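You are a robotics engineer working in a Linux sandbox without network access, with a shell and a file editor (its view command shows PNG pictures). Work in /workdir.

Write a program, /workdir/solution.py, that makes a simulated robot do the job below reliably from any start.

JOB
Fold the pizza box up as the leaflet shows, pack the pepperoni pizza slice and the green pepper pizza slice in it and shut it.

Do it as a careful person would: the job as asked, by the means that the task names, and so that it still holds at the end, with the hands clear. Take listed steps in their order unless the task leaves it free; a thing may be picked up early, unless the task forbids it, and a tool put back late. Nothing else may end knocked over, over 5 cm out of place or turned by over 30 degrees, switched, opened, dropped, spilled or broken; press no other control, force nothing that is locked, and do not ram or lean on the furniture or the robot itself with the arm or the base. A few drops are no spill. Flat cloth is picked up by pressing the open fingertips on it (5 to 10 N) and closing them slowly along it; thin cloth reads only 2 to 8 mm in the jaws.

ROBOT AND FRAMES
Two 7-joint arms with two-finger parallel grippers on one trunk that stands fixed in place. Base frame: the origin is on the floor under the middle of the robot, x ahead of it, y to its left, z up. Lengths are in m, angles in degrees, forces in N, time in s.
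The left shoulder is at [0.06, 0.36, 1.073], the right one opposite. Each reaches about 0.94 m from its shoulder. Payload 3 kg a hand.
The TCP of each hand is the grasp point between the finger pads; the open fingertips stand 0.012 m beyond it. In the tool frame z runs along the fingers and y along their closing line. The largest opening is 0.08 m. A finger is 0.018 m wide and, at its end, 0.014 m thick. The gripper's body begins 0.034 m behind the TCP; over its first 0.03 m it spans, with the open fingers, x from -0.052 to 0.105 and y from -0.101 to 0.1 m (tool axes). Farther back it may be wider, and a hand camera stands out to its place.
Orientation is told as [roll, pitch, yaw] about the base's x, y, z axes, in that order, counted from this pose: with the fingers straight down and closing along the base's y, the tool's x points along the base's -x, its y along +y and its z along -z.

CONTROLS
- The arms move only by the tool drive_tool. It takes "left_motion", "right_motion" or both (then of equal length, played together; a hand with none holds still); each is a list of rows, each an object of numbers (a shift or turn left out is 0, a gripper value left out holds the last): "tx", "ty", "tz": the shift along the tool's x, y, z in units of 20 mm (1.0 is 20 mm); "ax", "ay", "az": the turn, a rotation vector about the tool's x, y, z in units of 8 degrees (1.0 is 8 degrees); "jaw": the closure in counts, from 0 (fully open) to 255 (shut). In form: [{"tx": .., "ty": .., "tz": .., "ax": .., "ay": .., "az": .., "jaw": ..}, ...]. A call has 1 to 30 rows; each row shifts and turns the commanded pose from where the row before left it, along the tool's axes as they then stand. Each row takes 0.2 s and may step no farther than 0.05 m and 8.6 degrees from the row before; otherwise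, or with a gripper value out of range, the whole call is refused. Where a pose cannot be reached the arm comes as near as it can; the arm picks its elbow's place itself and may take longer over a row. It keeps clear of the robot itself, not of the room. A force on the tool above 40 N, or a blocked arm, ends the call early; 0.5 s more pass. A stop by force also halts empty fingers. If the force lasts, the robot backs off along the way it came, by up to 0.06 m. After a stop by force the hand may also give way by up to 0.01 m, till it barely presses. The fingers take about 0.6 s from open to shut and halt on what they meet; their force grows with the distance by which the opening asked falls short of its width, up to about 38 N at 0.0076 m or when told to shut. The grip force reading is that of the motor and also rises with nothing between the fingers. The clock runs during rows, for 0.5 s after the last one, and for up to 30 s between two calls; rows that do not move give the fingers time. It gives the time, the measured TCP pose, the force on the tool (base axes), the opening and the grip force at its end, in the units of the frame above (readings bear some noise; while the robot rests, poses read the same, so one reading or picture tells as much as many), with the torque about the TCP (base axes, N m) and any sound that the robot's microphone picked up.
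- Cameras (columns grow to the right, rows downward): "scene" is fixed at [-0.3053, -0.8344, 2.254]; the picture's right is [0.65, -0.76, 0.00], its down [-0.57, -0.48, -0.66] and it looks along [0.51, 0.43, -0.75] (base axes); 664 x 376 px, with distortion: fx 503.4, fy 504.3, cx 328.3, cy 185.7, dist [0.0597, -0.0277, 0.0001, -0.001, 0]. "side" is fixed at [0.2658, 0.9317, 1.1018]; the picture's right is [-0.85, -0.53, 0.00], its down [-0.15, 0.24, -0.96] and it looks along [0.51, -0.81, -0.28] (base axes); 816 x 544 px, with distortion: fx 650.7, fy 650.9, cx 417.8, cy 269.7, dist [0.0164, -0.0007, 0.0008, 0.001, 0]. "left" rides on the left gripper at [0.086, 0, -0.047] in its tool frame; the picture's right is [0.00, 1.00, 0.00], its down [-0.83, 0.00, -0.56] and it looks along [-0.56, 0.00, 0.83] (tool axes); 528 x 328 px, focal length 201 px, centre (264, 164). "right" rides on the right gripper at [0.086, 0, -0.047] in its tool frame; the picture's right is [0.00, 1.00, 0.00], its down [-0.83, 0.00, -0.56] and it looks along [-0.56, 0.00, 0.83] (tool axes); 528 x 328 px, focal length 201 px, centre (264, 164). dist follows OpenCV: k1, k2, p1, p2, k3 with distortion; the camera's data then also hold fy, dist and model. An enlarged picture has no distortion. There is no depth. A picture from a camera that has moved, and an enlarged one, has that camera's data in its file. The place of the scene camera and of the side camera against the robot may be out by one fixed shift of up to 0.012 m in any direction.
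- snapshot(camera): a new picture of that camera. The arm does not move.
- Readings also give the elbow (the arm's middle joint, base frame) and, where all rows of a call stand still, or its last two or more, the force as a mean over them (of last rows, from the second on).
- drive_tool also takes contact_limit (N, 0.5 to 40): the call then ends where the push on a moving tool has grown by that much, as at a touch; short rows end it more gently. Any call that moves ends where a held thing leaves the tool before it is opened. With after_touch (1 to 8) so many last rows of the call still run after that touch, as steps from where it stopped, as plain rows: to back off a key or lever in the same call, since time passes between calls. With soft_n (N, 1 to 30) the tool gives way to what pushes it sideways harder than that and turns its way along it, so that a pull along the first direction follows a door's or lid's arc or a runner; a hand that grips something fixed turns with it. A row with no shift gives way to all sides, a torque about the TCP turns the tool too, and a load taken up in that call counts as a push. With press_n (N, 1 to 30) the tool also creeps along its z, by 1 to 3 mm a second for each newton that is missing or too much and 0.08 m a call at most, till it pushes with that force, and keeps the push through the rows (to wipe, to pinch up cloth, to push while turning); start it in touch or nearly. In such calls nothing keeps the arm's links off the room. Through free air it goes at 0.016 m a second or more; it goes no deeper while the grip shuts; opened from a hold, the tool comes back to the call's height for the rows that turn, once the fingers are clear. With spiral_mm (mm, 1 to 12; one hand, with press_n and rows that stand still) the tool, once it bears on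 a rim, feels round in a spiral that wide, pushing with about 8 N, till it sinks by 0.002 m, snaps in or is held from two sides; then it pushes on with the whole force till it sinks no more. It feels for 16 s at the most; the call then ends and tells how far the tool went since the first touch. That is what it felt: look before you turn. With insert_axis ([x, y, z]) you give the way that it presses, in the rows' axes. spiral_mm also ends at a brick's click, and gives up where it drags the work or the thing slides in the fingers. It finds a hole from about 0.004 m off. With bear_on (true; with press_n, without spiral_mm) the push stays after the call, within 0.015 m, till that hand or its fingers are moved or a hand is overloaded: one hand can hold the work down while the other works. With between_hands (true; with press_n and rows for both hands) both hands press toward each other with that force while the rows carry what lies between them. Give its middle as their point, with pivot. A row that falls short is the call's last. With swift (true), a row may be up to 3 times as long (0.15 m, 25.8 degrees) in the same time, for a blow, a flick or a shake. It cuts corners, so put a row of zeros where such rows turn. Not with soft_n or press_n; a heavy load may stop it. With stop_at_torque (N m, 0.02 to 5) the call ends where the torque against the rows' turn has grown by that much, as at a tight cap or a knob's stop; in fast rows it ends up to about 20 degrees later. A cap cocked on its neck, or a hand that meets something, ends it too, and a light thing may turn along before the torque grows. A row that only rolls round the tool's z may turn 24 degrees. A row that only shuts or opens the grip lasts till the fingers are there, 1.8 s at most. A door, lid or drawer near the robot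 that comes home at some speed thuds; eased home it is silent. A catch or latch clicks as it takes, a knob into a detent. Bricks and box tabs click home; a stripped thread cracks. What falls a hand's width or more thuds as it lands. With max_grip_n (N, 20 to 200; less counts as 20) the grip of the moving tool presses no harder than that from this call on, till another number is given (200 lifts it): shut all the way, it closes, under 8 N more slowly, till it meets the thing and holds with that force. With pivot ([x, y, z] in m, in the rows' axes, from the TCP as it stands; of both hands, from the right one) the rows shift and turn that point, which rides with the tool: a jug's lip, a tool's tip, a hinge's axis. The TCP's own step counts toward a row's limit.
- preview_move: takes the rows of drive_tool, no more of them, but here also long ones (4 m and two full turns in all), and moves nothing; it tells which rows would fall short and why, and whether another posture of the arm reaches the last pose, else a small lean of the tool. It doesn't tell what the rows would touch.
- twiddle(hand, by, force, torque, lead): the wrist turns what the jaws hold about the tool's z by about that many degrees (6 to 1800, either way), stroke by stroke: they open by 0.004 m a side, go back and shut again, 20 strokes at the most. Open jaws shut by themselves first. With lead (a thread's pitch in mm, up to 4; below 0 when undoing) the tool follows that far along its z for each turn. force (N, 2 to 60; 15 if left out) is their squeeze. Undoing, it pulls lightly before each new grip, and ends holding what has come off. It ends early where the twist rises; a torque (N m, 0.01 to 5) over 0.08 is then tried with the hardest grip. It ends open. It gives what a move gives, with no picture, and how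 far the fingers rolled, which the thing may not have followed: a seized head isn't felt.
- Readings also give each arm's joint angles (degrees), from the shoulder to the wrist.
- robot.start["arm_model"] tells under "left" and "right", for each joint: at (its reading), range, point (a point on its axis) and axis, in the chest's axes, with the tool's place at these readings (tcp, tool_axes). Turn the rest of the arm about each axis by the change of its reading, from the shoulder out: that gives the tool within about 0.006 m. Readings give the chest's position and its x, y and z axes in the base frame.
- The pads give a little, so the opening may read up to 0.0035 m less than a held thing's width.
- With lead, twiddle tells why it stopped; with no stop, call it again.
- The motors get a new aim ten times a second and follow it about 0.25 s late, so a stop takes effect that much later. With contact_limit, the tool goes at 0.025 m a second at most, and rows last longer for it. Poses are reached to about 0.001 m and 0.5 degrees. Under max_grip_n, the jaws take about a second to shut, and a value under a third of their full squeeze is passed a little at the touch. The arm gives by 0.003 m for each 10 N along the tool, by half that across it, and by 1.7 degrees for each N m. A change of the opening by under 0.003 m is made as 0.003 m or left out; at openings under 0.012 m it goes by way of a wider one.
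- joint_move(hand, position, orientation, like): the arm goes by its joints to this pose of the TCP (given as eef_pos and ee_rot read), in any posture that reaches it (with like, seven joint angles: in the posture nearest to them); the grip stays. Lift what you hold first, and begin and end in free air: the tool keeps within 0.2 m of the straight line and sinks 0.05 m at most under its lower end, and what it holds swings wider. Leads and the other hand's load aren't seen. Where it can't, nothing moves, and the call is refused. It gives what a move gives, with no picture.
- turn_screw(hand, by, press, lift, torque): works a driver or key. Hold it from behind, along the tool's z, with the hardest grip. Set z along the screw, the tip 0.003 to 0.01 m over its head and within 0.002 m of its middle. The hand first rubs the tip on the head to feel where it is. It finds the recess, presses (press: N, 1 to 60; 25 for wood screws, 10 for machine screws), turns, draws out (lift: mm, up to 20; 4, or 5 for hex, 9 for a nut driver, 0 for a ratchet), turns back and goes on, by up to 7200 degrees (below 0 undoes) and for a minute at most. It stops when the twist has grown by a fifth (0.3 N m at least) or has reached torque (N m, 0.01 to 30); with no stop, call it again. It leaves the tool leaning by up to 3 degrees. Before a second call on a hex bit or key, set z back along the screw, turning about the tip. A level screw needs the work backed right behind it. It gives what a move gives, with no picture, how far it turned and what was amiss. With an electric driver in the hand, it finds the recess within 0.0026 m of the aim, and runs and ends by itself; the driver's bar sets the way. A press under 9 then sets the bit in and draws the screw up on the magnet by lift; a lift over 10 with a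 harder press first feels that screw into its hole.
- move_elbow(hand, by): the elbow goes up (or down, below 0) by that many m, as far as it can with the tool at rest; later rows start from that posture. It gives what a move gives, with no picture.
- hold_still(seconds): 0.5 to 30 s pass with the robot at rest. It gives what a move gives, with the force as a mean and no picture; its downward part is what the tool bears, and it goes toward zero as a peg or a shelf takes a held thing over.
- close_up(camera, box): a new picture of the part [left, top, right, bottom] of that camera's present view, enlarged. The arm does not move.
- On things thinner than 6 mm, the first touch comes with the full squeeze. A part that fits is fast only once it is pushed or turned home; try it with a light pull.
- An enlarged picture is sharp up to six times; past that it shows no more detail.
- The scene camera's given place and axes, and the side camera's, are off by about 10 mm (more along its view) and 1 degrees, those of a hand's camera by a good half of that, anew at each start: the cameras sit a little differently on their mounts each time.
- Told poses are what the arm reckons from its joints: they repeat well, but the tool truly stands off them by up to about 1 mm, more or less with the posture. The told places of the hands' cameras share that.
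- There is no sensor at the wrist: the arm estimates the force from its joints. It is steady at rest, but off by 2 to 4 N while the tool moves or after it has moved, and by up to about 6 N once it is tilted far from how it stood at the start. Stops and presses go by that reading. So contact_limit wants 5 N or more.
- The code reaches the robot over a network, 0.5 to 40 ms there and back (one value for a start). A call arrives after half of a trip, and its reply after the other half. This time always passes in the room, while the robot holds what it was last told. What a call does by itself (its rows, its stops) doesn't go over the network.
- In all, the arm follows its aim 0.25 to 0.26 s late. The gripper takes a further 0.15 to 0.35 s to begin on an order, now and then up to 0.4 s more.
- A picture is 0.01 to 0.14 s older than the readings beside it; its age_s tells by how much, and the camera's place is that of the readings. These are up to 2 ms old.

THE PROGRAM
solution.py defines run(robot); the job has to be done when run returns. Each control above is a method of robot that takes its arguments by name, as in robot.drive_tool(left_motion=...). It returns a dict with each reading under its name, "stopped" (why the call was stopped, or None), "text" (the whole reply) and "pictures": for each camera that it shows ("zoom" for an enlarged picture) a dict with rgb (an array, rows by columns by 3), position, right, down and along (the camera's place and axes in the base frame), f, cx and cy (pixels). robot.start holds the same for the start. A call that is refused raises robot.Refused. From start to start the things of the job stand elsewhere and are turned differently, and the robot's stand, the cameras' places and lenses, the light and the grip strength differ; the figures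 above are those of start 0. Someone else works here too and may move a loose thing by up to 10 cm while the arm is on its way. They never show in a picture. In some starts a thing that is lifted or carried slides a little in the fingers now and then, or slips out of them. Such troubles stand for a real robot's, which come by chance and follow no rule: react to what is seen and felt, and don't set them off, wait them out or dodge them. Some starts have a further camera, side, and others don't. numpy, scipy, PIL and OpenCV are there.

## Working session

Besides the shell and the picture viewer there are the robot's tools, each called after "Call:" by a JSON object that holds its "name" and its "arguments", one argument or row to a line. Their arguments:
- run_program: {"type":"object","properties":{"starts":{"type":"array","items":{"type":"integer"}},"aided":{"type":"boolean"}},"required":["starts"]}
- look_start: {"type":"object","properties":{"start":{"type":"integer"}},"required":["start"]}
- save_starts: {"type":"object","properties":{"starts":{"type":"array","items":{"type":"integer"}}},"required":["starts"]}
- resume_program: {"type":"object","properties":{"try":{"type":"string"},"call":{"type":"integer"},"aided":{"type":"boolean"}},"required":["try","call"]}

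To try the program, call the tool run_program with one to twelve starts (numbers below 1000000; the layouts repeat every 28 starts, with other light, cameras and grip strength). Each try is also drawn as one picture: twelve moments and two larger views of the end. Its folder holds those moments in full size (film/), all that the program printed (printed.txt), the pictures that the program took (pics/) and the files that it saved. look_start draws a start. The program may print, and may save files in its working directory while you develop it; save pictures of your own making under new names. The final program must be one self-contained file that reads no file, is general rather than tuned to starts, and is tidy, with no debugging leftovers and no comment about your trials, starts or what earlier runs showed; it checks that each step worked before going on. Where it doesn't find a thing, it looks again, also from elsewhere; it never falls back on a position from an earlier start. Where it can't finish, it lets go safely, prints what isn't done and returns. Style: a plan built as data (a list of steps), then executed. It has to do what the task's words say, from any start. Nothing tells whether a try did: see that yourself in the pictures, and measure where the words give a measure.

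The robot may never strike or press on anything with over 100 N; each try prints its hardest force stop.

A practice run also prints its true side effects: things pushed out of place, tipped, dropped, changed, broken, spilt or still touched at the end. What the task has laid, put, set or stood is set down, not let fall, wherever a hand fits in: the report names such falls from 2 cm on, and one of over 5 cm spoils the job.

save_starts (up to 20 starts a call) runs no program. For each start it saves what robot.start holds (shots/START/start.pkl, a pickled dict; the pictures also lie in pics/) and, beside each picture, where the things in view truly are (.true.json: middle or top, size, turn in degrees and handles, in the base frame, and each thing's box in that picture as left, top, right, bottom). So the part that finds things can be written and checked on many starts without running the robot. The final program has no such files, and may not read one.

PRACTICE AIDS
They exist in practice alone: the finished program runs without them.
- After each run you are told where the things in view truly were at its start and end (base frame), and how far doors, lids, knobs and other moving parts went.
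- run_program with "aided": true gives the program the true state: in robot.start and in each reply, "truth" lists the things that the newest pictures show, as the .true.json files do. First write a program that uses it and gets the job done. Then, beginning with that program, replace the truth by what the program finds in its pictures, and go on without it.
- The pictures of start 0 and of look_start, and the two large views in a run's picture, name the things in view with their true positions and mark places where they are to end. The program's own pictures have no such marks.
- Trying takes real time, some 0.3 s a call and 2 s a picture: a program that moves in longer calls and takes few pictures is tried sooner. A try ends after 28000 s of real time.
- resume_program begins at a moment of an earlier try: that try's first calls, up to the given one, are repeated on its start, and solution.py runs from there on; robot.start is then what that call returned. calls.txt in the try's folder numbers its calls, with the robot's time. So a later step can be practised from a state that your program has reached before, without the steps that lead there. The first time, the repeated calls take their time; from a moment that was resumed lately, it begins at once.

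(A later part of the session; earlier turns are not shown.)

Call:
{"name": "run_program", "arguments": {
  "starts": [0,4,7,10,11,13,14,19,21,23,5,26],
  "aided": true
}}

```text
start 0: the program ran to its end; ended at 1144 s after 562 calls; force stops 1, the hardest at 40 N; side effects: none; picture: runs/092_start0/film.png
truly, at the start (base frame, m): pizza box middle [0.713, 0.284, 0.741], turned -180.0 degrees; pepperoni pizza slice middle [0.77, -0.177, 0.761], turned 80.0 degrees; pizza box inside top [0.713, 0.283, 0.743], turned -180.0 degrees; green pepper pizza slice middle [0.614, -0.141, 0.761], turned 75.0 degrees; pizza box right side middle [0.597, 0.284, 0.741], turned to 0.0 degrees (shut 90.0, open 0.0); pizza box right front ear middle [0.597, 0.407, 0.741], turned to -0.0 degrees (shut 90.0, open 0.0); pizza box right back ear middle [0.598, 0.164, 0.741], turned to 0.0 degrees (shut 90.0, open 0.0); pizza box front wall middle [0.713, 0.405, 0.741], turned to -0.0 degrees (shut 90.0, open 0.0); pizza box wall top middle [0.713, 0.433, 0.741], turned to -0.0 degrees (shut 90.0, open 0.0); pizza box back wall middle [0.713, 0.164, 0.741], turned to -0.0 degrees (shut 90.0, open 0.0); pizza box inner wall middle [0.713, 0.46, 0.741], turned to 0.0 degrees (shut 90.0, open 0.0); pizza box left side middle [0.829, 0.285, 0.741], turned to 0.0 degrees (shut 90.0, open 0.0); pizza box left front ear middle [0.828, 0.407, 0.741], turned to -0.0 degrees (shut 90.0, open 0.0); pizza box right lid wing middle [0.608, 0.045, 0.741], turned to 0.0 degrees (shut 90.0, open 0.0); pizza box left back ear middle [0.829, 0.165, 0.741], turned to 0.0 degrees (shut 90.0, open 0.0); pizza box lid middle [0.714, 0.048, 0.741], turned to 0.0 degrees (shut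 90.0, open 0.0)
truly, at the end (base frame, m): pizza box middle [0.644, 0.099, 0.741], turned 86.0 degrees; pepperoni pizza slice middle [0.674, 0.092, 0.752], turned 176.0 degrees; pizza box inside top [0.642, 0.099, 0.743], turned 86.0 degrees; green pepper pizza slice middle [0.599, 0.099, 0.752], turned 176.0 degrees
truly, parts that move: pizza box right side turns from 90 (shut) to 0 (open) degrees: 0 at the start, 0 to 138.5 on the way, 89.4 at the end; pizza box right front ear turns from 90 (shut) to 0 (open) degrees: -0 at the start, -8.3 to 143.5 on the way, 89.6 at the end; pizza box right back ear turns from 90 (shut) to 0 (open) degrees: 0 at the start, -8.3 to 144.2 on the way, 89.4 at the end; pizza box front wall turns from 90 (shut) to 0 (open) degrees: -0 at the start, -0.1 to 90.6 on the way, 89.5 at the end; pizza box wall top turns from 90 (shut) to 0 (open) degrees: -0 at the start, -0 to 97.5 on the way, 80.3 at the end; pizza box back wall turns from 90 (shut) to 0 (open) degrees: -0 at the start, -0.4 to 90.5 on the way, 88 at the end; pizza box inner wall turns from 90 (shut) to 0 (open) degrees: 0 at the start, 0 to 113.2 on the way, 98.7 at the end; pizza box left side turns from 90 (shut) to 0 (open) degrees: 0 at the start, 0 to 141.8 on the way, 89.4 at the end

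start 4: the program ran to its end; ended at 1038 s after 493 calls; force stops 1, the hardest at 40 N; side effects: none; picture: runs/092_start4/film.png
truly, at the start (base frame, m): pizza box middle [0.681, 0.253, 0.741], turned 29.0 degrees; pepperoni pizza slice middle [0.693, -0.055, 0.761], turned -88.0 degrees; pizza box inside top [0.68, 0.255, 0.743], turned 29.0 degrees; green pepper pizza slice middle [0.853, -0.057, 0.761], turned -93.0 degrees; pizza box left back ear middle [0.521, 0.302, 0.741], turned to 0.0 degrees (shut 90.0, open 0.0); pizza box back wall middle [0.622, 0.359, 0.741], turned to -0.0 degrees (shut 90.0, open 0.0); pizza box left side middle [0.58, 0.197, 0.741], turned to 0.0 degrees (shut 90.0, open 0.0); pizza box left lid wing middle [0.471, 0.41, 0.741], turned to 0.0 degrees (shut 90.0, open 0.0); pizza box lid middle [0.565, 0.459, 0.741], turned to 0.0 degrees (shut 90.0, open 0.0); pizza box right back ear middle [0.723, 0.415, 0.741], turned to 0.0 degrees (shut 90.0, open 0.0); pizza box right lid wing middle [0.656, 0.514, 0.741], turned to 0.0 degrees (shut 90.0, open 0.0); pizza box right side middle [0.782, 0.31, 0.741], turned to 0.0 degrees (shut 90.0, open 0.0); pizza box left front ear middle [0.64, 0.09, 0.741], turned to -0.0 degrees (shut 90.0, open 0.0); serving board middle [0.773, -0.056, 0.746], turned -91.0 degrees; pizza box lid flap middle [0.511, 0.556, 0.741], turned to 0.0 degrees (shut 90.0, open 0.0); pizza box front wall middle [0.74, 0.148, 0.741], turned to -0.0 degrees (shut 90.0, open 0.0)
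truly, at the end (base frame, m): pizza box middle [0.584, 0.156, 0.741], turned 84.0 degrees; pepperoni pizza slice middle [0.693, -0.055, 0.761], turned -88.0 degrees; pizza box inside top [0.582, 0.156, 0.743], turned 84.0 degrees; green pepper pizza slice middle [0.853, -0.057, 0.761], turned -93.0 degrees; pizza box right lid wing middle [0.386, 0.276, 0.83], turned to 57.4 degrees (shut 90.0, open 0.0); pizza box lid flap middle [0.294, 0.188, 0.882], turned to 64.4 degrees (shut 90.0, open 0.0); pizza box lid middle [0.37, 0.18, 0.815], turned to -1.8 degrees (shut 90.0, open 0.0); pizza box right back ear middle [0.496, 0.231, 0.766], turned to 84.8 degrees (shut 90.0, open 0.0)
truly, parts that move: pizza box left back ear turns from 90 (shut) to 0 (open) degrees: 0 at the start, -13.1 to 141.5 on the way, 85 at the end; pizza box back wall turns from 90 (shut) to 0 (open) degrees: -0 at the start, -0.5 to 89.8 on the way, 33 at the end; pizza box left side turns from 90 (shut) to 0 (open) degrees: 0 at the start, 0 to 140.8 on the way, 89.8 at the end; pizza box left lid wing turns from 90 (shut) to 0 (open) degrees: 0 at the start, 0 to 0.6 on the way, 0.5 at the end; pizza box lid turns from 90 (shut) to 0 (open) degrees: 0 at the start, -2.4 to 4.2 on the way, -1.8 at the end; pizza box right back ear turns from 90 (shut) to 0 (open) degrees: 0 at the start, -7 to 142.1 on the way, 84.8 at the end; pizza box right lid wing turns from 90 (shut) to 0 (open) degrees: 0 at the start, -0.1 to 99.3 on the way, 57.4 at the end; pizza box right side turns from 90 (shut) to 0 (open) degrees: 0 at the start, 0 to 137.9 on the way, 89.7 at the end

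start 7: the program ran to its end; ended at 1209 s after 596 calls; force stops 1, the hardest at 40 N; side effects: none; picture: runs/092_start7/film.png
truly, at the start (base frame, m): pizza box middle [0.629, 0.203, 0.741], turned 28.0 degrees; pepperoni pizza slice middle [0.847, -0.062, 0.761], turned 142.0 degrees; pizza box inside top [0.628, 0.204, 0.743], turned 28.0 degrees; green pepper pizza slice middle [0.743, -0.183, 0.761], turned 137.0 degrees; pizza box left back ear middle [0.471, 0.254, 0.741], turned to 0.0 degrees (shut 90.0, open 0.0); pizza box left lid wing middle [0.423, 0.364, 0.741], turned to 0.0 degrees (shut 90.0, open 0.0); pizza box back wall middle [0.572, 0.309, 0.741], turned to -0.0 degrees (shut 90.0, open 0.0); pizza box lid middle [0.517, 0.411, 0.741], turned to 0.0 degrees (shut 90.0, open 0.0); pizza box left side middle [0.527, 0.148, 0.741], turned to 0.0 degrees (shut 90.0, open 0.0); pizza box lid flap middle [0.465, 0.509, 0.741], turned to 0.0 degrees (shut 90.0, open 0.0); pizza box right lid wing middle [0.609, 0.464, 0.741], turned to 0.0 degrees (shut 90.0, open 0.0); pizza box right back ear middle [0.674, 0.363, 0.741], turned to 0.0 degrees (shut 90.0, open 0.0); pizza box right side middle [0.731, 0.258, 0.741], turned to 0.0 degrees (shut 90.0, open 0.0); pizza box left front ear middle [0.586, 0.04, 0.741], turned to -0.0 degrees (shut 90.0, open 0.0); serving board middle [0.795, -0.123, 0.746], turned 139.0 degrees; pizza box front wall middle [0.686, 0.096, 0.741], turned to -0.0 degrees (shut 90.0, open 0.0)
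truly, at the end (base frame, m): pizza box middle [0.641, 0.1, 0.741], turned 85.0 degrees; pepperoni pizza slice middle [0.674, 0.093, 0.752], turned 175.0 degrees; pizza box inside top [0.639, 0.1, 0.743], turned 85.0 degrees; green pepper pizza slice middle [0.577, 0.102, 0.752], turned 175.0 degrees
truly, parts that move: pizza box left back ear turns from 90 (shut) to 0 (open) degrees: 0 at the start, -12.2 to 145.1 on the way, 89.5 at the end; pizza box left lid wing turns from 90 (shut) to 0 (open) degrees: 0 at the start, 0 to 99.5 on the way, 87.5 at the end; pizza box back wall turns from 90 (shut) to 0 (open) degrees: -0 at the start, -0.2 to 90.6 on the way, 89.3 at the end; pizza box lid turns from 90 (shut) to 0 (open) degrees: 0 at the start, -1.9 to 88.3 on the way, 88.3 at the end; pizza box left side turns from 90 (shut) to 0 (open) degrees: 0 at the start, 0 to 140.4 on the way, 89 at the end; pizza box lid flap turns from 90 (shut) to 0 (open) degrees: 0 at the start, -0.3 to 112.3 on the way, 91.2 at the end; pizza box right lid wing turns from 90 (shut) to 0 (open) degrees: 0 at the start, 0 to 98.7 on the way, 87.5 at the end; pizza box right back ear turns from 90 (shut) to 0 (open) degrees: 0 at the start, -10.3 to 142.5 on the way, 89.5 at the end

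start 10: the program ran to its end; ended at 1067 s after 524 calls; force stops 1, the hardest at 40 N; side effects: none; picture: runs/092_start10/film.png
truly, at the start (base frame, m): pizza box middle [0.714, 0.093, 0.741], turned 0.0 degrees; pepperoni pizza slice middle [0.701, -0.193, 0.761], turned -93.0 degrees; pizza box inside top [0.714, 0.095, 0.743], turned 0.0 degrees; green pepper pizza slice middle [0.86, -0.209, 0.761], turned -98.0 degrees; pizza box left back ear middle [0.597, 0.213, 0.741], turned to 0.0 degrees (shut 90.0, open 0.0); pizza box left lid wing middle [0.606, 0.332, 0.741], turned to 0.0 degrees (shut 90.0, open 0.0); pizza box left side middle [0.598, 0.092, 0.741], turned to 0.0 degrees (shut 90.0, open 0.0); pizza box back wall middle [0.713, 0.214, 0.741], turned to -0.0 degrees (shut 90.0, open 0.0); pizza box lid middle [0.712, 0.33, 0.741], turned to 0.0 degrees (shut 90.0, open 0.0); pizza box left front ear middle [0.599, -0.03, 0.741], turned to -0.0 degrees (shut 90.0, open 0.0); pizza box lid flap middle [0.711, 0.441, 0.741], turned to 0.0 degrees (shut 90.0, open 0.0); serving board middle [0.78, -0.201, 0.746], turned -96.0 degrees; pizza box inner wall middle [0.715, -0.082, 0.741], turned to 0.0 degrees (shut 90.0, open 0.0); pizza box right back ear middle [0.828, 0.215, 0.741], turned to 0.0 degrees (shut 90.0, open 0.0); pizza box front wall middle [0.715, -0.027, 0.741], turned to -0.0 degrees (shut 90.0, open 0.0); pizza box right lid wing middle [0.817, 0.334, 0.741], turned to 0.0 degrees (shut 90.0, open 0.0)
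truly, at the end (base frame, m): pizza box middle [0.632, 0.088, 0.741], turned 86.0 degrees; pepperoni pizza slice middle [0.587, 0.09, 0.752], turned -4.0 degrees; pizza box inside top [0.63, 0.089, 0.743], turned 86.0 degrees; green pepper pizza slice middle [0.664, 0.083, 0.752], turned -4.0 degrees
truly, parts that move: pizza box left back ear turns from 90 (shut) to 0 (open) degrees: 0 at the start, -9.5 to 142.7 on the way, 89.4 at the end; pizza box left lid wing turns from 90 (shut) to 0 (open) degrees: 0 at the start, 0 to 99.2 on the way, 87.6 at the end; pizza box left side turns from 90 (shut) to 0 (open) degrees: 0 at the start, 0 to 139.1 on the way, 89.2 at the end; pizza box back wall turns from 90 (shut) to 0 (open) degrees: -0 at the start, -0.2 to 90.5 on the way, 87.6 at the end; pizza box lid turns from 90 (shut) to 0 (open) degrees: 0 at the start, -1.6 to 90.3 on the way, 90.3 at the end; pizza box left front ear turns from 90 (shut) to 0 (open) degrees: -0 at the start, -9.5 to 146.4 on the way, 89.6 at the end; pizza box lid flap turns from 90 (shut) to 0 (open) degrees: 0 at the start, 0 to 112.5 on the way, 88.9 at the end; pizza box inner wall turns from 90 (shut) to 0 (open) degrees: 0 at the start, 0 to 112.6 on the way, 97.5 at the end

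start 11: the program ran to its end; ended at 1089 s after 544 calls; force stops 0; side effects: none; picture: runs/092_start11/film.png
truly, at the start (base frame, m): pizza box middle [0.692, 0.393, 0.741], turned 8.0 degrees; pepperoni pizza slice middle [0.841, -0.092, 0.761], turned 151.0 degrees; pizza box inside top [0.692, 0.394, 0.743], turned 8.0 degrees; green pepper pizza slice middle [0.756, -0.227, 0.761], turned 146.0 degrees; pizza box left side middle [0.578, 0.377, 0.741], turned to 0.0 degrees (shut 90.0, open 0.0); pizza box left front ear middle [0.595, 0.255, 0.741], turned to -0.0 degrees (shut 90.0, open 0.0); serving board middle [0.799, -0.16, 0.746], turned 148.0 degrees; pizza box left back ear middle [0.561, 0.496, 0.741], turned to 0.0 degrees (shut 90.0, open 0.0); pizza box front wall middle [0.709, 0.273, 0.741], turned to -0.0 degrees (shut 90.0, open 0.0); pizza box wall top middle [0.713, 0.246, 0.741], turned to -0.0 degrees (shut 90.0, open 0.0); pizza box inner wall middle [0.717, 0.219, 0.741], turned to 0.0 degrees (shut 90.0, open 0.0); pizza box back wall middle [0.676, 0.512, 0.741], turned to -0.0 degrees (shut 90.0, open 0.0); pizza box left lid wing middle [0.554, 0.615, 0.741], turned to 0.0 degrees (shut 90.0, open 0.0); pizza box right side middle [0.807, 0.409, 0.741], turned to 0.0 degrees (shut 90.0, open 0.0); pizza box right front ear middle [0.824, 0.288, 0.741], turned to -0.0 degrees (shut 90.0, open 0.0); pizza box lid middle [0.66, 0.627, 0.741], turned to 0.0 degrees (shut 90.0, open 0.0)
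truly, at the end (base frame, m): pizza box middle [0.65, 0.057, 0.741], turned 87.0 degrees; pepperoni pizza slice middle [0.684, 0.053, 0.752], turned 177.0 degrees; pizza box inside top [0.648, 0.057, 0.743], turned 87.0 degrees; green pepper pizza slice middle [0.603, 0.056, 0.752], turned 177.0 degrees
truly, parts that move: pizza box left side turns from 90 (shut) to 0 (open) degrees: 0 at the start, 0 to 138.8 on the way, 89.3 at the end; pizza box left front ear turns from 90 (shut) to 0 (open) degrees: -0 at the start, -8.9 to 147.1 on the way, 89.6 at the end; pizza box left back ear turns from 90 (shut) to 0 (open) degrees: 0 at the start, -8.9 to 144.6 on the way, 89.5 at the end; pizza box front wall turns from 90 (shut) to 0 (open) degrees: -0 at the start, -0 to 90.8 on the way, 89.5 at the end; pizza box wall top turns from 90 (shut) to 0 (open) degrees: -0 at the start, -0 to 93.7 on the way, 79.7 at the end; pizza box inner wall turns from 90 (shut) to 0 (open) degrees: 0 at the start, 0 to 111.5 on the way, 99.3 at the end; pizza box back wall turns from 90 (shut) to 0 (open) degrees: -0 at the start, -0.3 to 90.5 on the way, 88.5 at the end; pizza box left lid wing turns from 90 (shut) to 0 (open) degrees: 0 at the start, 0 to 99.1 on the way, 87.6 at the end

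start 13: the program ran to its end; ended at 1060 s after 516 calls; force stops 1, the hardest at 40 N; side effects: none; picture: runs/092_start13/film.png
truly, at the start (base frame, m): pizza box middle [0.649, 0.226, 0.741], turned 24.0 degrees; pepperoni pizza slice middle [0.865, -0.125, 0.761], turned 123.0 degrees; pizza box inside top [0.649, 0.228, 0.743], turned 24.0 degrees; green pepper pizza slice middle [0.726, -0.205, 0.761], turned 118.0 degrees; pizza box back wall middle [0.6, 0.336, 0.741], turned to -0.0 degrees (shut 90.0, open 0.0); pizza box left back ear middle [0.495, 0.289, 0.741], turned to 0.0 degrees (shut 90.0, open 0.0); pizza box left side middle [0.544, 0.179, 0.741], turned to 0.0 degrees (shut 90.0, open 0.0); pizza box lid middle [0.553, 0.442, 0.741], turned to 0.0 degrees (shut 90.0, open 0.0); pizza box left lid wing middle [0.455, 0.402, 0.741], turned to 0.0 degrees (shut 90.0, open 0.0); pizza box right back ear middle [0.706, 0.383, 0.741], turned to 0.0 degrees (shut 90.0, open 0.0); pizza box right side middle [0.755, 0.273, 0.741], turned to 0.0 degrees (shut 90.0, open 0.0); pizza box front wall middle [0.698, 0.116, 0.741], turned to -0.0 degrees (shut 90.0, open 0.0); pizza box left front ear middle [0.593, 0.067, 0.741], turned to -0.0 degrees (shut 90.0, open 0.0); pizza box right lid wing middle [0.649, 0.488, 0.741], turned to 0.0 degrees (shut 90.0, open 0.0); pizza box wall top middle [0.709, 0.091, 0.741], turned to -0.0 degrees (shut 90.0, open 0.0); pizza box lid flap middle [0.508, 0.543, 0.741], turned to 0.0 degrees (shut 90.0, open 0.0)
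truly, at the end (base frame, m): pizza box middle [0.634, 0.088, 0.741], turned 86.0 degrees; pepperoni pizza slice middle [0.666, 0.082, 0.752], turned 176.0 degrees; pizza box inside top [0.632, 0.088, 0.743], turned 86.0 degrees; green pepper pizza slice middle [0.588, 0.087, 0.752], turned 176.0 degrees
truly, parts that move: pizza box back wall turns from 90 (shut) to 0 (open) degrees: -0 at the start, -0.4 to 90.5 on the way, 88.7 at the end; pizza box left back ear turns from 90 (shut) to 0 (open) degrees: 0 at the start, -9.6 to 144.4 on the way, 89.5 at the end; pizza box left side turns from 90 (shut) to 0 (open) degrees: 0 at the start, 0 to 139.2 on the way, 89.5 at the end; pizza box lid turns from 90 (shut) to 0 (open) degrees: 0 at the start, -2.2 to 89.3 on the way, 89.3 at the end; pizza box left lid wing turns from 90 (shut) to 0 (open) degrees: 0 at the start, -0.2 to 99.4 on the way, 87.7 at the end; pizza box right back ear turns from 90 (shut) to 0 (open) degrees: 0 at the start, -10.5 to 143.7 on the way, 89.5 at the end; pizza box right side turns from 90 (shut) to 0 (open) degrees: 0 at the start, 0 to 139.6 on the way, 89.5 at the end; pizza box front wall turns from 90 (shut) to 0 (open) degrees: -0 at the start, -0 to 90.7 on the way, 89.5 at the end

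start 14: the program ran to its end; ended at 335 s after 174 calls; force stops 0; side effects: none; picture: runs/092_start14/film.png
truly, at the start (base frame, m): pizza box middle [0.616, 0.098, 0.741], turned 17.0 degrees; pepperoni pizza slice middle [0.901, -0.168, 0.761], turned 141.0 degrees; pizza box inside top [0.615, 0.1, 0.743], turned 17.0 degrees; green pepper pizza slice middle [0.793, -0.287, 0.761], turned 136.0 degrees; pizza box back wall middle [0.58, 0.213, 0.741], turned to -0.0 degrees (shut 90.0, open 0.0); pizza box left front ear middle [0.543, -0.053, 0.741], turned to -0.0 degrees (shut 90.0, open 0.0); pizza box left back ear middle [0.47, 0.178, 0.741], turned to 0.0 degrees (shut 90.0, open 0.0); pizza box left side middle [0.506, 0.063, 0.741], turned to 0.0 degrees (shut 90.0, open 0.0); pizza box inner wall middle [0.669, -0.069, 0.741], turned to 0.0 degrees (shut 90.0, open 0.0); pizza box right back ear middle [0.69, 0.248, 0.741], turned to 0.0 degrees (shut 90.0, open 0.0); pizza box right side middle [0.726, 0.133, 0.741], turned to 0.0 degrees (shut 90.0, open 0.0); pizza box wall top middle [0.661, -0.043, 0.741], turned to -0.0 degrees (shut 90.0, open 0.0); pizza box lid middle [0.545, 0.324, 0.741], turned to 0.0 degrees (shut 90.0, open 0.0); pizza box front wall middle [0.652, -0.017, 0.741], turned to -0.0 degrees (shut 90.0, open 0.0); pizza box left lid wing middle [0.443, 0.295, 0.741], turned to 0.0 degrees (shut 90.0, open 0.0); pizza box right lid wing middle [0.645, 0.358, 0.741], turned to 0.0 degrees (shut 90.0, open 0.0)
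truly, at the end (base frame, m): pizza box middle [0.619, 0.097, 0.741], turned 2.0 degrees; pepperoni pizza slice middle [0.901, -0.168, 0.761], turned 141.0 degrees; pizza box inside top [0.619, 0.099, 0.743], turned 2.0 degrees; green pepper pizza slice middle [0.793, -0.287, 0.761], turned 136.0 degrees; pizza box left side middle [0.524, 0.094, 0.765], turned to 81.9 degrees (shut 90.0, open 0.0); pizza box left back ear middle [0.519, 0.214, 0.765], turned to -0.9 degrees (shut 90.0, open 0.0); pizza box back wall middle [0.615, 0.218, 0.742], turned to 0.0 degrees (shut 90.0, open 0.0); pizza box left front ear middle [0.529, -0.029, 0.765], turned to -0.9 degrees (shut 90.0, open 0.0); pizza box right side middle [0.712, 0.101, 0.766], turned to 85.5 degrees (shut 90.0, open 0.0); pizza box left lid wing middle [0.504, 0.333, 0.742], turned to 0.0 degrees (shut 90.0, open 0.0); pizza box right back ear middle [0.712, 0.221, 0.765], turned to -9.0 degrees (shut 90.0, open 0.0); pizza box front wall middle [0.624, -0.023, 0.742], turned to 0.1 degrees (shut 90.0, open 0.0); pizza box lid middle [0.61, 0.333, 0.742], turned to -0.0 degrees (shut 90.0, open 0.0); pizza box wall top middle [0.625, -0.051, 0.742], turned to -0.0 degrees (shut 90.0, open 0.0); pizza box inner wall middle [0.626, -0.078, 0.742], turned to -0.0 degrees (shut 90.0, open 0.0); pizza box right front ear middle [0.722, -0.021, 0.765], turned to -8.9 degrees (shut 90.0, open 0.0)
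truly, parts that move: pizza box back wall turns from 90 (shut) to 0 (open) degrees: -0 at the start, -0.1 to 0.2 on the way, 0 at the end; pizza box left front ear turns from 90 (shut) to 0 (open) degrees: -0 at the start, -7.3 to -0 on the way, -0.9 at the end; pizza box left back ear turns from 90 (shut) to 0 (open) degrees: 0 at the start, -7.2 to 0.1 on the way, -0.9 at the end; pizza box left side turns from 90 (shut) to 0 (open) degrees: 0 at the start, 0 to 138 on the way, 81.9 at the end; pizza box inner wall turns from 90 (shut) to 0 (open) degrees: 0 at the start, 0 to 0 on the way, -0 at the end; pizza box right back ear turns from 90 (shut) to 0 (open) degrees: 0 at the start, -23 to 0.1 on the way, -9 at the end; pizza box right side turns from 90 (shut) to 0 (open) degrees: 0 at the start, 0 to 144.5 on the way, 85.5 at the end; pizza box wall top turns from 90 (shut) to 0 (open) degrees: -0 at the start, -0 to -0 on the way, -0 at the end

start 19: the program ran to its end; ended at 1101 s after 537 calls; force stops 0; side effects: none; picture: runs/092_start19/film.png
truly, at the start (base frame, m): pizza box middle [0.687, 0.23, 0.741], turned -5.0 degrees; pepperoni pizza slice middle [0.906, -0.234, 0.761], turned 62.0 degrees; pizza box inside top [0.687, 0.232, 0.743], turned -5.0 degrees; green pepper pizza slice middle [0.77, -0.151, 0.761], turned 57.0 degrees; pizza box left side middle [0.572, 0.241, 0.741], turned to 0.0 degrees (shut 90.0, open 0.0); pizza box left front ear middle [0.561, 0.119, 0.741], turned to -0.0 degrees (shut 90.0, open 0.0); pizza box left back ear middle [0.583, 0.36, 0.741], turned to 0.0 degrees (shut 90.0, open 0.0); pizza box front wall middle [0.677, 0.11, 0.741], turned to -0.0 degrees (shut 90.0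, open 0.0); pizza box wall top middle [0.674, 0.083, 0.741], turned to -0.0 degrees (shut 90.0, open 0.0); pizza box back wall middle [0.698, 0.351, 0.741], turned to -0.0 degrees (shut 90.0, open 0.0); pizza box inner wall middle [0.672, 0.056, 0.741], turned to 0.0 degrees (shut 90.0, open 0.0); pizza box left lid wing middle [0.603, 0.478, 0.741], turned to 0.0 degrees (shut 90.0, open 0.0)
truly, at the end (base frame, m): pizza box middle [0.652, 0.06, 0.741], turned 85.0 degrees; pepperoni pizza slice middle [0.684, 0.057, 0.752], turned 175.0 degrees; pizza box inside top [0.65, 0.06, 0.743], turned 85.0 degrees; green pepper pizza slice middle [0.607, 0.062, 0.752], turned 175.0 degrees
truly, parts that move: pizza box left side turns from 90 (shut) to 0 (open) degrees: 0 at the start, 0 to 140.1 on the way, 89.6 at the end; pizza box left front ear turns from 90 (shut) to 0 (open) degrees: -0 at the start, -11.6 to 146.9 on the way, 89.6 at the end; pizza box left back ear turns from 90 (shut) to 0 (open) degrees: 0 at the start, -11.6 to 142.5 on the way, 89.5 at the end; pizza box front wall turns from 90 (shut) to 0 (open) degrees: -0 at the start, -0.1 to 90.7 on the way, 89.5 at the end; pizza box wall top turns from 90 (shut) to 0 (open) degrees: -0 at the start, -0 to 96.2 on the way, 80.1 at the end; pizza box back wall turns from 90 (shut) to 0 (open) degrees: -0 at the start, -0.2 to 90.5 on the way, 88.7 at the end; pizza box inner wall turns from 90 (shut) to 0 (open) degrees: 0 at the start, 0 to 111.4 on the way, 98.9 at the end; pizza box left lid wing turns from 90 (shut) to 0 (open) degrees: 0 at the start, -0.2 to 99.4 on the way, 87.7 at the end

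start 21: the program ran to its end; ended at 1074 s after 526 calls; force stops 0; side effects: none; picture: runs/092_start21/film.png
truly, at the start (base frame, m): pizza box middle [0.644, 0.249, 0.741], turned 3.0 degrees; pepperoni pizza slice middle [0.862, -0.058, 0.761], turned 175.0 degrees; pizza box inside top [0.644, 0.251, 0.743], turned 3.0 degrees; green pepper pizza slice middle [0.839, -0.216, 0.761], turned 170.0 degrees; pizza box back wall middle [0.638, 0.369, 0.741], turned to -0.0 degrees (shut 90.0, open 0.0); pizza box left back ear middle [0.522, 0.363, 0.741], turned to 0.0 degrees (shut 90.0, open 0.0); pizza box left side middle [0.529, 0.242, 0.741], turned to 0.0 degrees (shut 90.0, open 0.0); pizza box lid middle [0.631, 0.485, 0.741], turned to 0.0 degrees (shut 90.0, open 0.0); pizza box right back ear middle [0.753, 0.375, 0.741], turned to 0.0 degrees (shut 90.0, open 0.0); pizza box left lid wing middle [0.525, 0.482, 0.741], turned to 0.0 degrees (shut 90.0, open 0.0); pizza box right side middle [0.76, 0.255, 0.741], turned to 0.0 degrees (shut 90.0, open 0.0); pizza box right lid wing middle [0.737, 0.494, 0.741], turned to 0.0 degrees (shut 90.0, open 0.0); pizza box front wall middle [0.651, 0.128, 0.741], turned to -0.0 degrees (shut 90.0, open 0.0); pizza box left front ear middle [0.536, 0.12, 0.741], turned to -0.0 degrees (shut 90.0, open 0.0); pizza box wall top middle [0.652, 0.101, 0.741], turned to -0.0 degrees (shut 90.0, open 0.0); pizza box right front ear middle [0.766, 0.133, 0.741], turned to -0.0 degrees (shut 90.0, open 0.0)
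truly, at the end (base frame, m): pizza box middle [0.629, 0.089, 0.741], turned 86.0 degrees; pepperoni pizza slice middle [0.663, 0.083, 0.752], turned 176.0 degrees; pizza box inside top [0.628, 0.089, 0.743], turned 86.0 degrees; green pepper pizza slice middle [0.584, 0.089, 0.752], turned 176.0 degrees
truly, parts that move: pizza box back wall turns from 90 (shut) to 0 (open) degrees: -0 at the start, -0.3 to 90.5 on the way, 87.6 at the end; pizza box left back ear turns from 90 (shut) to 0 (open) degrees: 0 at the start, -11.7 to 143.5 on the way, 89.4 at the end; pizza box left side turns from 90 (shut) to 0 (open) degrees: 0 at the start, 0 to 140.1 on the way, 89.6 at the end; pizza box lid turns from 90 (shut) to 0 (open) degrees: 0 at the start, -1.7 to 90.3 on the way, 90.3 at the end; pizza box right back ear turns from 90 (shut) to 0 (open) degrees: 0 at the start, -11.7 to 141 on the way, 89.4 at the end; pizza box left lid wing turns from 90 (shut) to 0 (open) degrees: 0 at the start, -0.1 to 99.4 on the way, 87.7 at the end; pizza box right side turns from 90 (shut) to 0 (open) degrees: 0 at the start, 0 to 140.2 on the way, 89.5 at the end; pizza box right lid wing turns from 90 (shut) to 0 (open) degrees: 0 at the start, 0 to 99.1 on the way, 87.7 at the end

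start 23: the program ran to its end; ended at 1034 s after 506 calls; force stops 0; side effects: none; picture: runs/092_start23/film.png
truly, at the start (base frame, m): pizza box middle [0.7, 0.11, 0.741], turned -7.0 degrees; pepperoni pizza slice middle [0.913, -0.218, 0.761], turned 90.0 degrees; pizza box inside top [0.7, 0.112, 0.743], turned -7.0 degrees; green pepper pizza slice middle [0.753, -0.211, 0.761], turned 85.0 degrees; pizza box back wall middle [0.716, 0.23, 0.741], turned to -0.0 degrees (shut 90.0, open 0.0); pizza box left back ear middle [0.601, 0.244, 0.741], turned to 0.0 degrees (shut 90.0, open 0.0); pizza box left side middle [0.585, 0.125, 0.741], turned to 0.0 degrees (shut 90.0, open 0.0); pizza box right back ear middle [0.83, 0.214, 0.741], turned to 0.0 degrees (shut 90.0, open 0.0); pizza box lid middle [0.731, 0.344, 0.741], turned to 0.0 degrees (shut 90.0, open 0.0); pizza box left lid wing middle [0.626, 0.361, 0.741], turned to 0.0 degrees (shut 90.0, open 0.0); pizza box right side middle [0.815, 0.095, 0.741], turned to 0.0 degrees (shut 90.0, open 0.0); pizza box front wall middle [0.684, -0.01, 0.741], turned to -0.0 degrees (shut 90.0, open 0.0); pizza box left front ear middle [0.569, 0.004, 0.741], turned to -0.0 degrees (shut 90.0, open 0.0); pizza box wall top middle [0.681, -0.037, 0.741], turned to -0.0 degrees (shut 90.0, open 0.0); pizza box right lid wing middle [0.836, 0.334, 0.741], turned to 0.0 degrees (shut 90.0, open 0.0); pizza box inner wall middle [0.677, -0.063, 0.741], turned to 0.0 degrees (shut 90.0, open 0.0)
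truly, at the end (base frame, m): pizza box middle [0.628, 0.091, 0.741], turned 85.0 degrees; pepperoni pizza slice middle [0.66, 0.084, 0.752], turned 175.0 degrees; pizza box inside top [0.627, 0.091, 0.743], turned 85.0 degrees; green pepper pizza slice middle [0.583, 0.091, 0.752], turned 175.0 degrees
truly, parts that move: pizza box back wall turns from 90 (shut) to 0 (open) degrees: -0 at the start, -0.3 to 90.5 on the way, 88.1 at the end; pizza box left back ear turns from 90 (shut) to 0 (open) degrees: 0 at the start, -12.4 to 142.9 on the way, 89.5 at the end; pizza box left side turns from 90 (shut) to 0 (open) degrees: 0 at the start, 0 to 140.5 on the way, 89.5 at the end; pizza box right back ear turns from 90 (shut) to 0 (open) degrees: 0 at the start, -16.5 to 141.1 on the way, 89.5 at the end; pizza box lid turns from 90 (shut) to 0 (open) degrees: 0 at the start, -1.6 to 89.4 on the way, 89.4 at the end; pizza box left lid wing turns from 90 (shut) to 0 (open) degrees: 0 at the start, 0 to 99.3 on the way, 87.7 at the end; pizza box right side turns from 90 (shut) to 0 (open) degrees: 0 at the start, 0 to 143.4 on the way, 89.4 at the end; pizza box front wall turns from 90 (shut) to 0 (open) degrees: -0 at the start, -0.1 to 90.7 on the way, 89.5 at the end

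start 5: the program ran to its end; ended at 1091 s after 534 calls; force stops 1, the hardest at 40 N; side effects: none; picture: runs/092_start5/film.png
truly, at the start (base frame, m): pizza box middle [0.66, 0.252, 0.741], turned -19.0 degrees; pepperoni pizza slice middle [0.703, -0.234, 0.761], turned -13.0 degrees; pizza box inside top [0.661, 0.254, 0.743], turned -19.0 degrees; green pepper pizza slice middle [0.747, -0.08, 0.761], turned -18.0 degrees; pizza box left side middle [0.551, 0.291, 0.741], turned to 0.0 degrees (shut 90.0, open 0.0); pizza box left back ear middle [0.591, 0.404, 0.741], turned to 0.0 degrees (shut 90.0, open 0.0); pizza box back wall middle [0.7, 0.366, 0.741], turned to -0.0 degrees (shut 90.0, open 0.0); pizza box left front ear middle [0.511, 0.175, 0.741], turned to -0.0 degrees (shut 90.0, open 0.0); pizza box front wall middle [0.62, 0.138, 0.741], turned to -0.0 degrees (shut 90.0, open 0.0); pizza box right side middle [0.769, 0.214, 0.741], turned to 0.0 degrees (shut 90.0, open 0.0); pizza box wall top middle [0.611, 0.113, 0.741], turned to -0.0 degrees (shut 90.0, open 0.0); pizza box right back ear middle [0.809, 0.327, 0.741], turned to 0.0 degrees (shut 90.0, open 0.0); pizza box left lid wing middle [0.64, 0.513, 0.741], turned to 0.0 degrees (shut 90.0, open 0.0); pizza box inner wall middle [0.602, 0.087, 0.741], turned to 0.0 degrees (shut 90.0, open 0.0); pizza box lid middle [0.739, 0.475, 0.741], turned to 0.0 degrees (shut 90.0, open 0.0); pizza box right front ear middle [0.729, 0.099, 0.741], turned to -0.0 degrees (shut 90.0, open 0.0)
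truly, at the end (base frame, m): pizza box middle [0.613, 0.121, 0.741], turned 85.0 degrees; pepperoni pizza slice middle [0.567, 0.122, 0.752], turned -5.0 degrees; pizza box inside top [0.612, 0.122, 0.743], turned 85.0 degrees; green pepper pizza slice middle [0.646, 0.117, 0.752], turned -5.0 degrees
truly, parts that move: pizza box left side turns from 90 (shut) to 0 (open) degrees: 0 at the start, 0 to 138.2 on the way, 89.4 at the end; pizza box left back ear turns from 90 (shut) to 0 (open) degrees: 0 at the start, -7.7 to 143.8 on the way, 89.5 at the end; pizza box back wall turns from 90 (shut) to 0 (open) degrees: -0 at the start, -0.2 to 90.5 on the way, 88.6 at the end; pizza box left front ear turns from 90 (shut) to 0 (open) degrees: -0 at the start, -7.7 to 147.2 on the way, 89.6 at the end; pizza box front wall turns from 90 (shut) to 0 (open) degrees: -0 at the start, -0 to 90.8 on the way, 89.5 at the end; pizza box right side turns from 90 (shut) to 0 (open) degrees: 0 at the start, 0 to 139 on the way, 89.4 at the end; pizza box wall top turns from 90 (shut) to 0 (open) degrees: -0 at the start, -0 to 86.7 on the way, 77.7 at the end; pizza box right back ear turns from 90 (shut) to 0 (open) degrees: 0 at the start, -9.2 to 143.2 on the way, 89.5 at the end

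start 26: the program ran to its end; ended at 1028 s after 505 calls; force stops 1, the hardest at 40 N; side effects: none; picture: runs/092_start26/film.png
truly, at the start (base frame, m): pizza box middle [0.699, 0.178, 0.741], turned 38.0 degrees; pepperoni pizza slice middle [0.668, -0.2, 0.761], turned -60.0 degrees; pizza box inside top [0.698, 0.18, 0.743], turned 38.0 degrees; green pepper pizza slice middle [0.812, -0.129, 0.761], turned -65.0 degrees; serving board middle [0.74, -0.164, 0.746], turned -63.0 degrees; pizza box back wall middle [0.625, 0.274, 0.741], turned to -0.0 degrees (shut 90.0, open 0.0); pizza box left front ear middle [0.682, 0.011, 0.741], turned to -0.0 degrees (shut 90.0, open 0.0); pizza box lid middle [0.554, 0.365, 0.741], turned to 0.0 degrees (shut 90.0, open 0.0); pizza box right back ear middle [0.717, 0.344, 0.741], turned to 0.0 degrees (shut 90.0, open 0.0); pizza box left back ear middle [0.534, 0.203, 0.741], turned to 0.0 degrees (shut 90.0, open 0.0); pizza box right lid wing middle [0.636, 0.432, 0.741], turned to 0.0 degrees (shut 90.0, open 0.0); pizza box left lid wing middle [0.469, 0.303, 0.741], turned to 0.0 degrees (shut 90.0, open 0.0); pizza box lid flap middle [0.486, 0.453, 0.741], turned to 0.0 degrees (shut 90.0, open 0.0); pizza box right side middle [0.79, 0.249, 0.741], turned to 0.0 degrees (shut 90.0, open 0.0); pizza box left side middle [0.607, 0.108, 0.741], turned to 0.0 degrees (shut 90.0, open 0.0); pizza box inner wall middle [0.806, 0.04, 0.741], turned to 0.0 degrees (shut 90.0, open 0.0)
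truly, at the end (base frame, m): pizza box middle [0.633, 0.089, 0.741], turned 85.0 degrees; pepperoni pizza slice middle [0.589, 0.09, 0.752], turned -5.0 degrees; pizza box inside top [0.632, 0.089, 0.743], turned 85.0 degrees; green pepper pizza slice middle [0.664, 0.083, 0.752], turned -5.0 degrees
truly, parts that move: pizza box back wall turns from 90 (shut) to 0 (open) degrees: -0 at the start, -0.3 to 90.5 on the way, 87.5 at the end; pizza box left front ear turns from 90 (shut) to 0 (open) degrees: -0 at the start, -11.2 to 146.3 on the way, 89.6 at the end; pizza box lid turns from 90 (shut) to 0 (open) degrees: 0 at the start, -1.9 to 90.5 on the way, 90.5 at the end; pizza box right back ear turns from 90 (shut) to 0 (open) degrees: 0 at the start, -5.7 to 144.5 on the way, 89.4 at the end; pizza box left back ear turns from 90 (shut) to 0 (open) degrees: 0 at the start, -11.1 to 142.1 on the way, 89.4 at the end; pizza box right lid wing turns from 90 (shut) to 0 (open) degrees: 0 at the start, -0.1 to 99.1 on the way, 87.6 at the end; pizza box left lid wing turns from 90 (shut) to 0 (open) degrees: 0 at the start, -0.2 to 99.3 on the way, 87.7 at the end; pizza box lid flap turns from 90 (shut) to 0 (open) degrees: 0 at the start, -0.3 to 112.3 on the way, 88.8 at the end
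```

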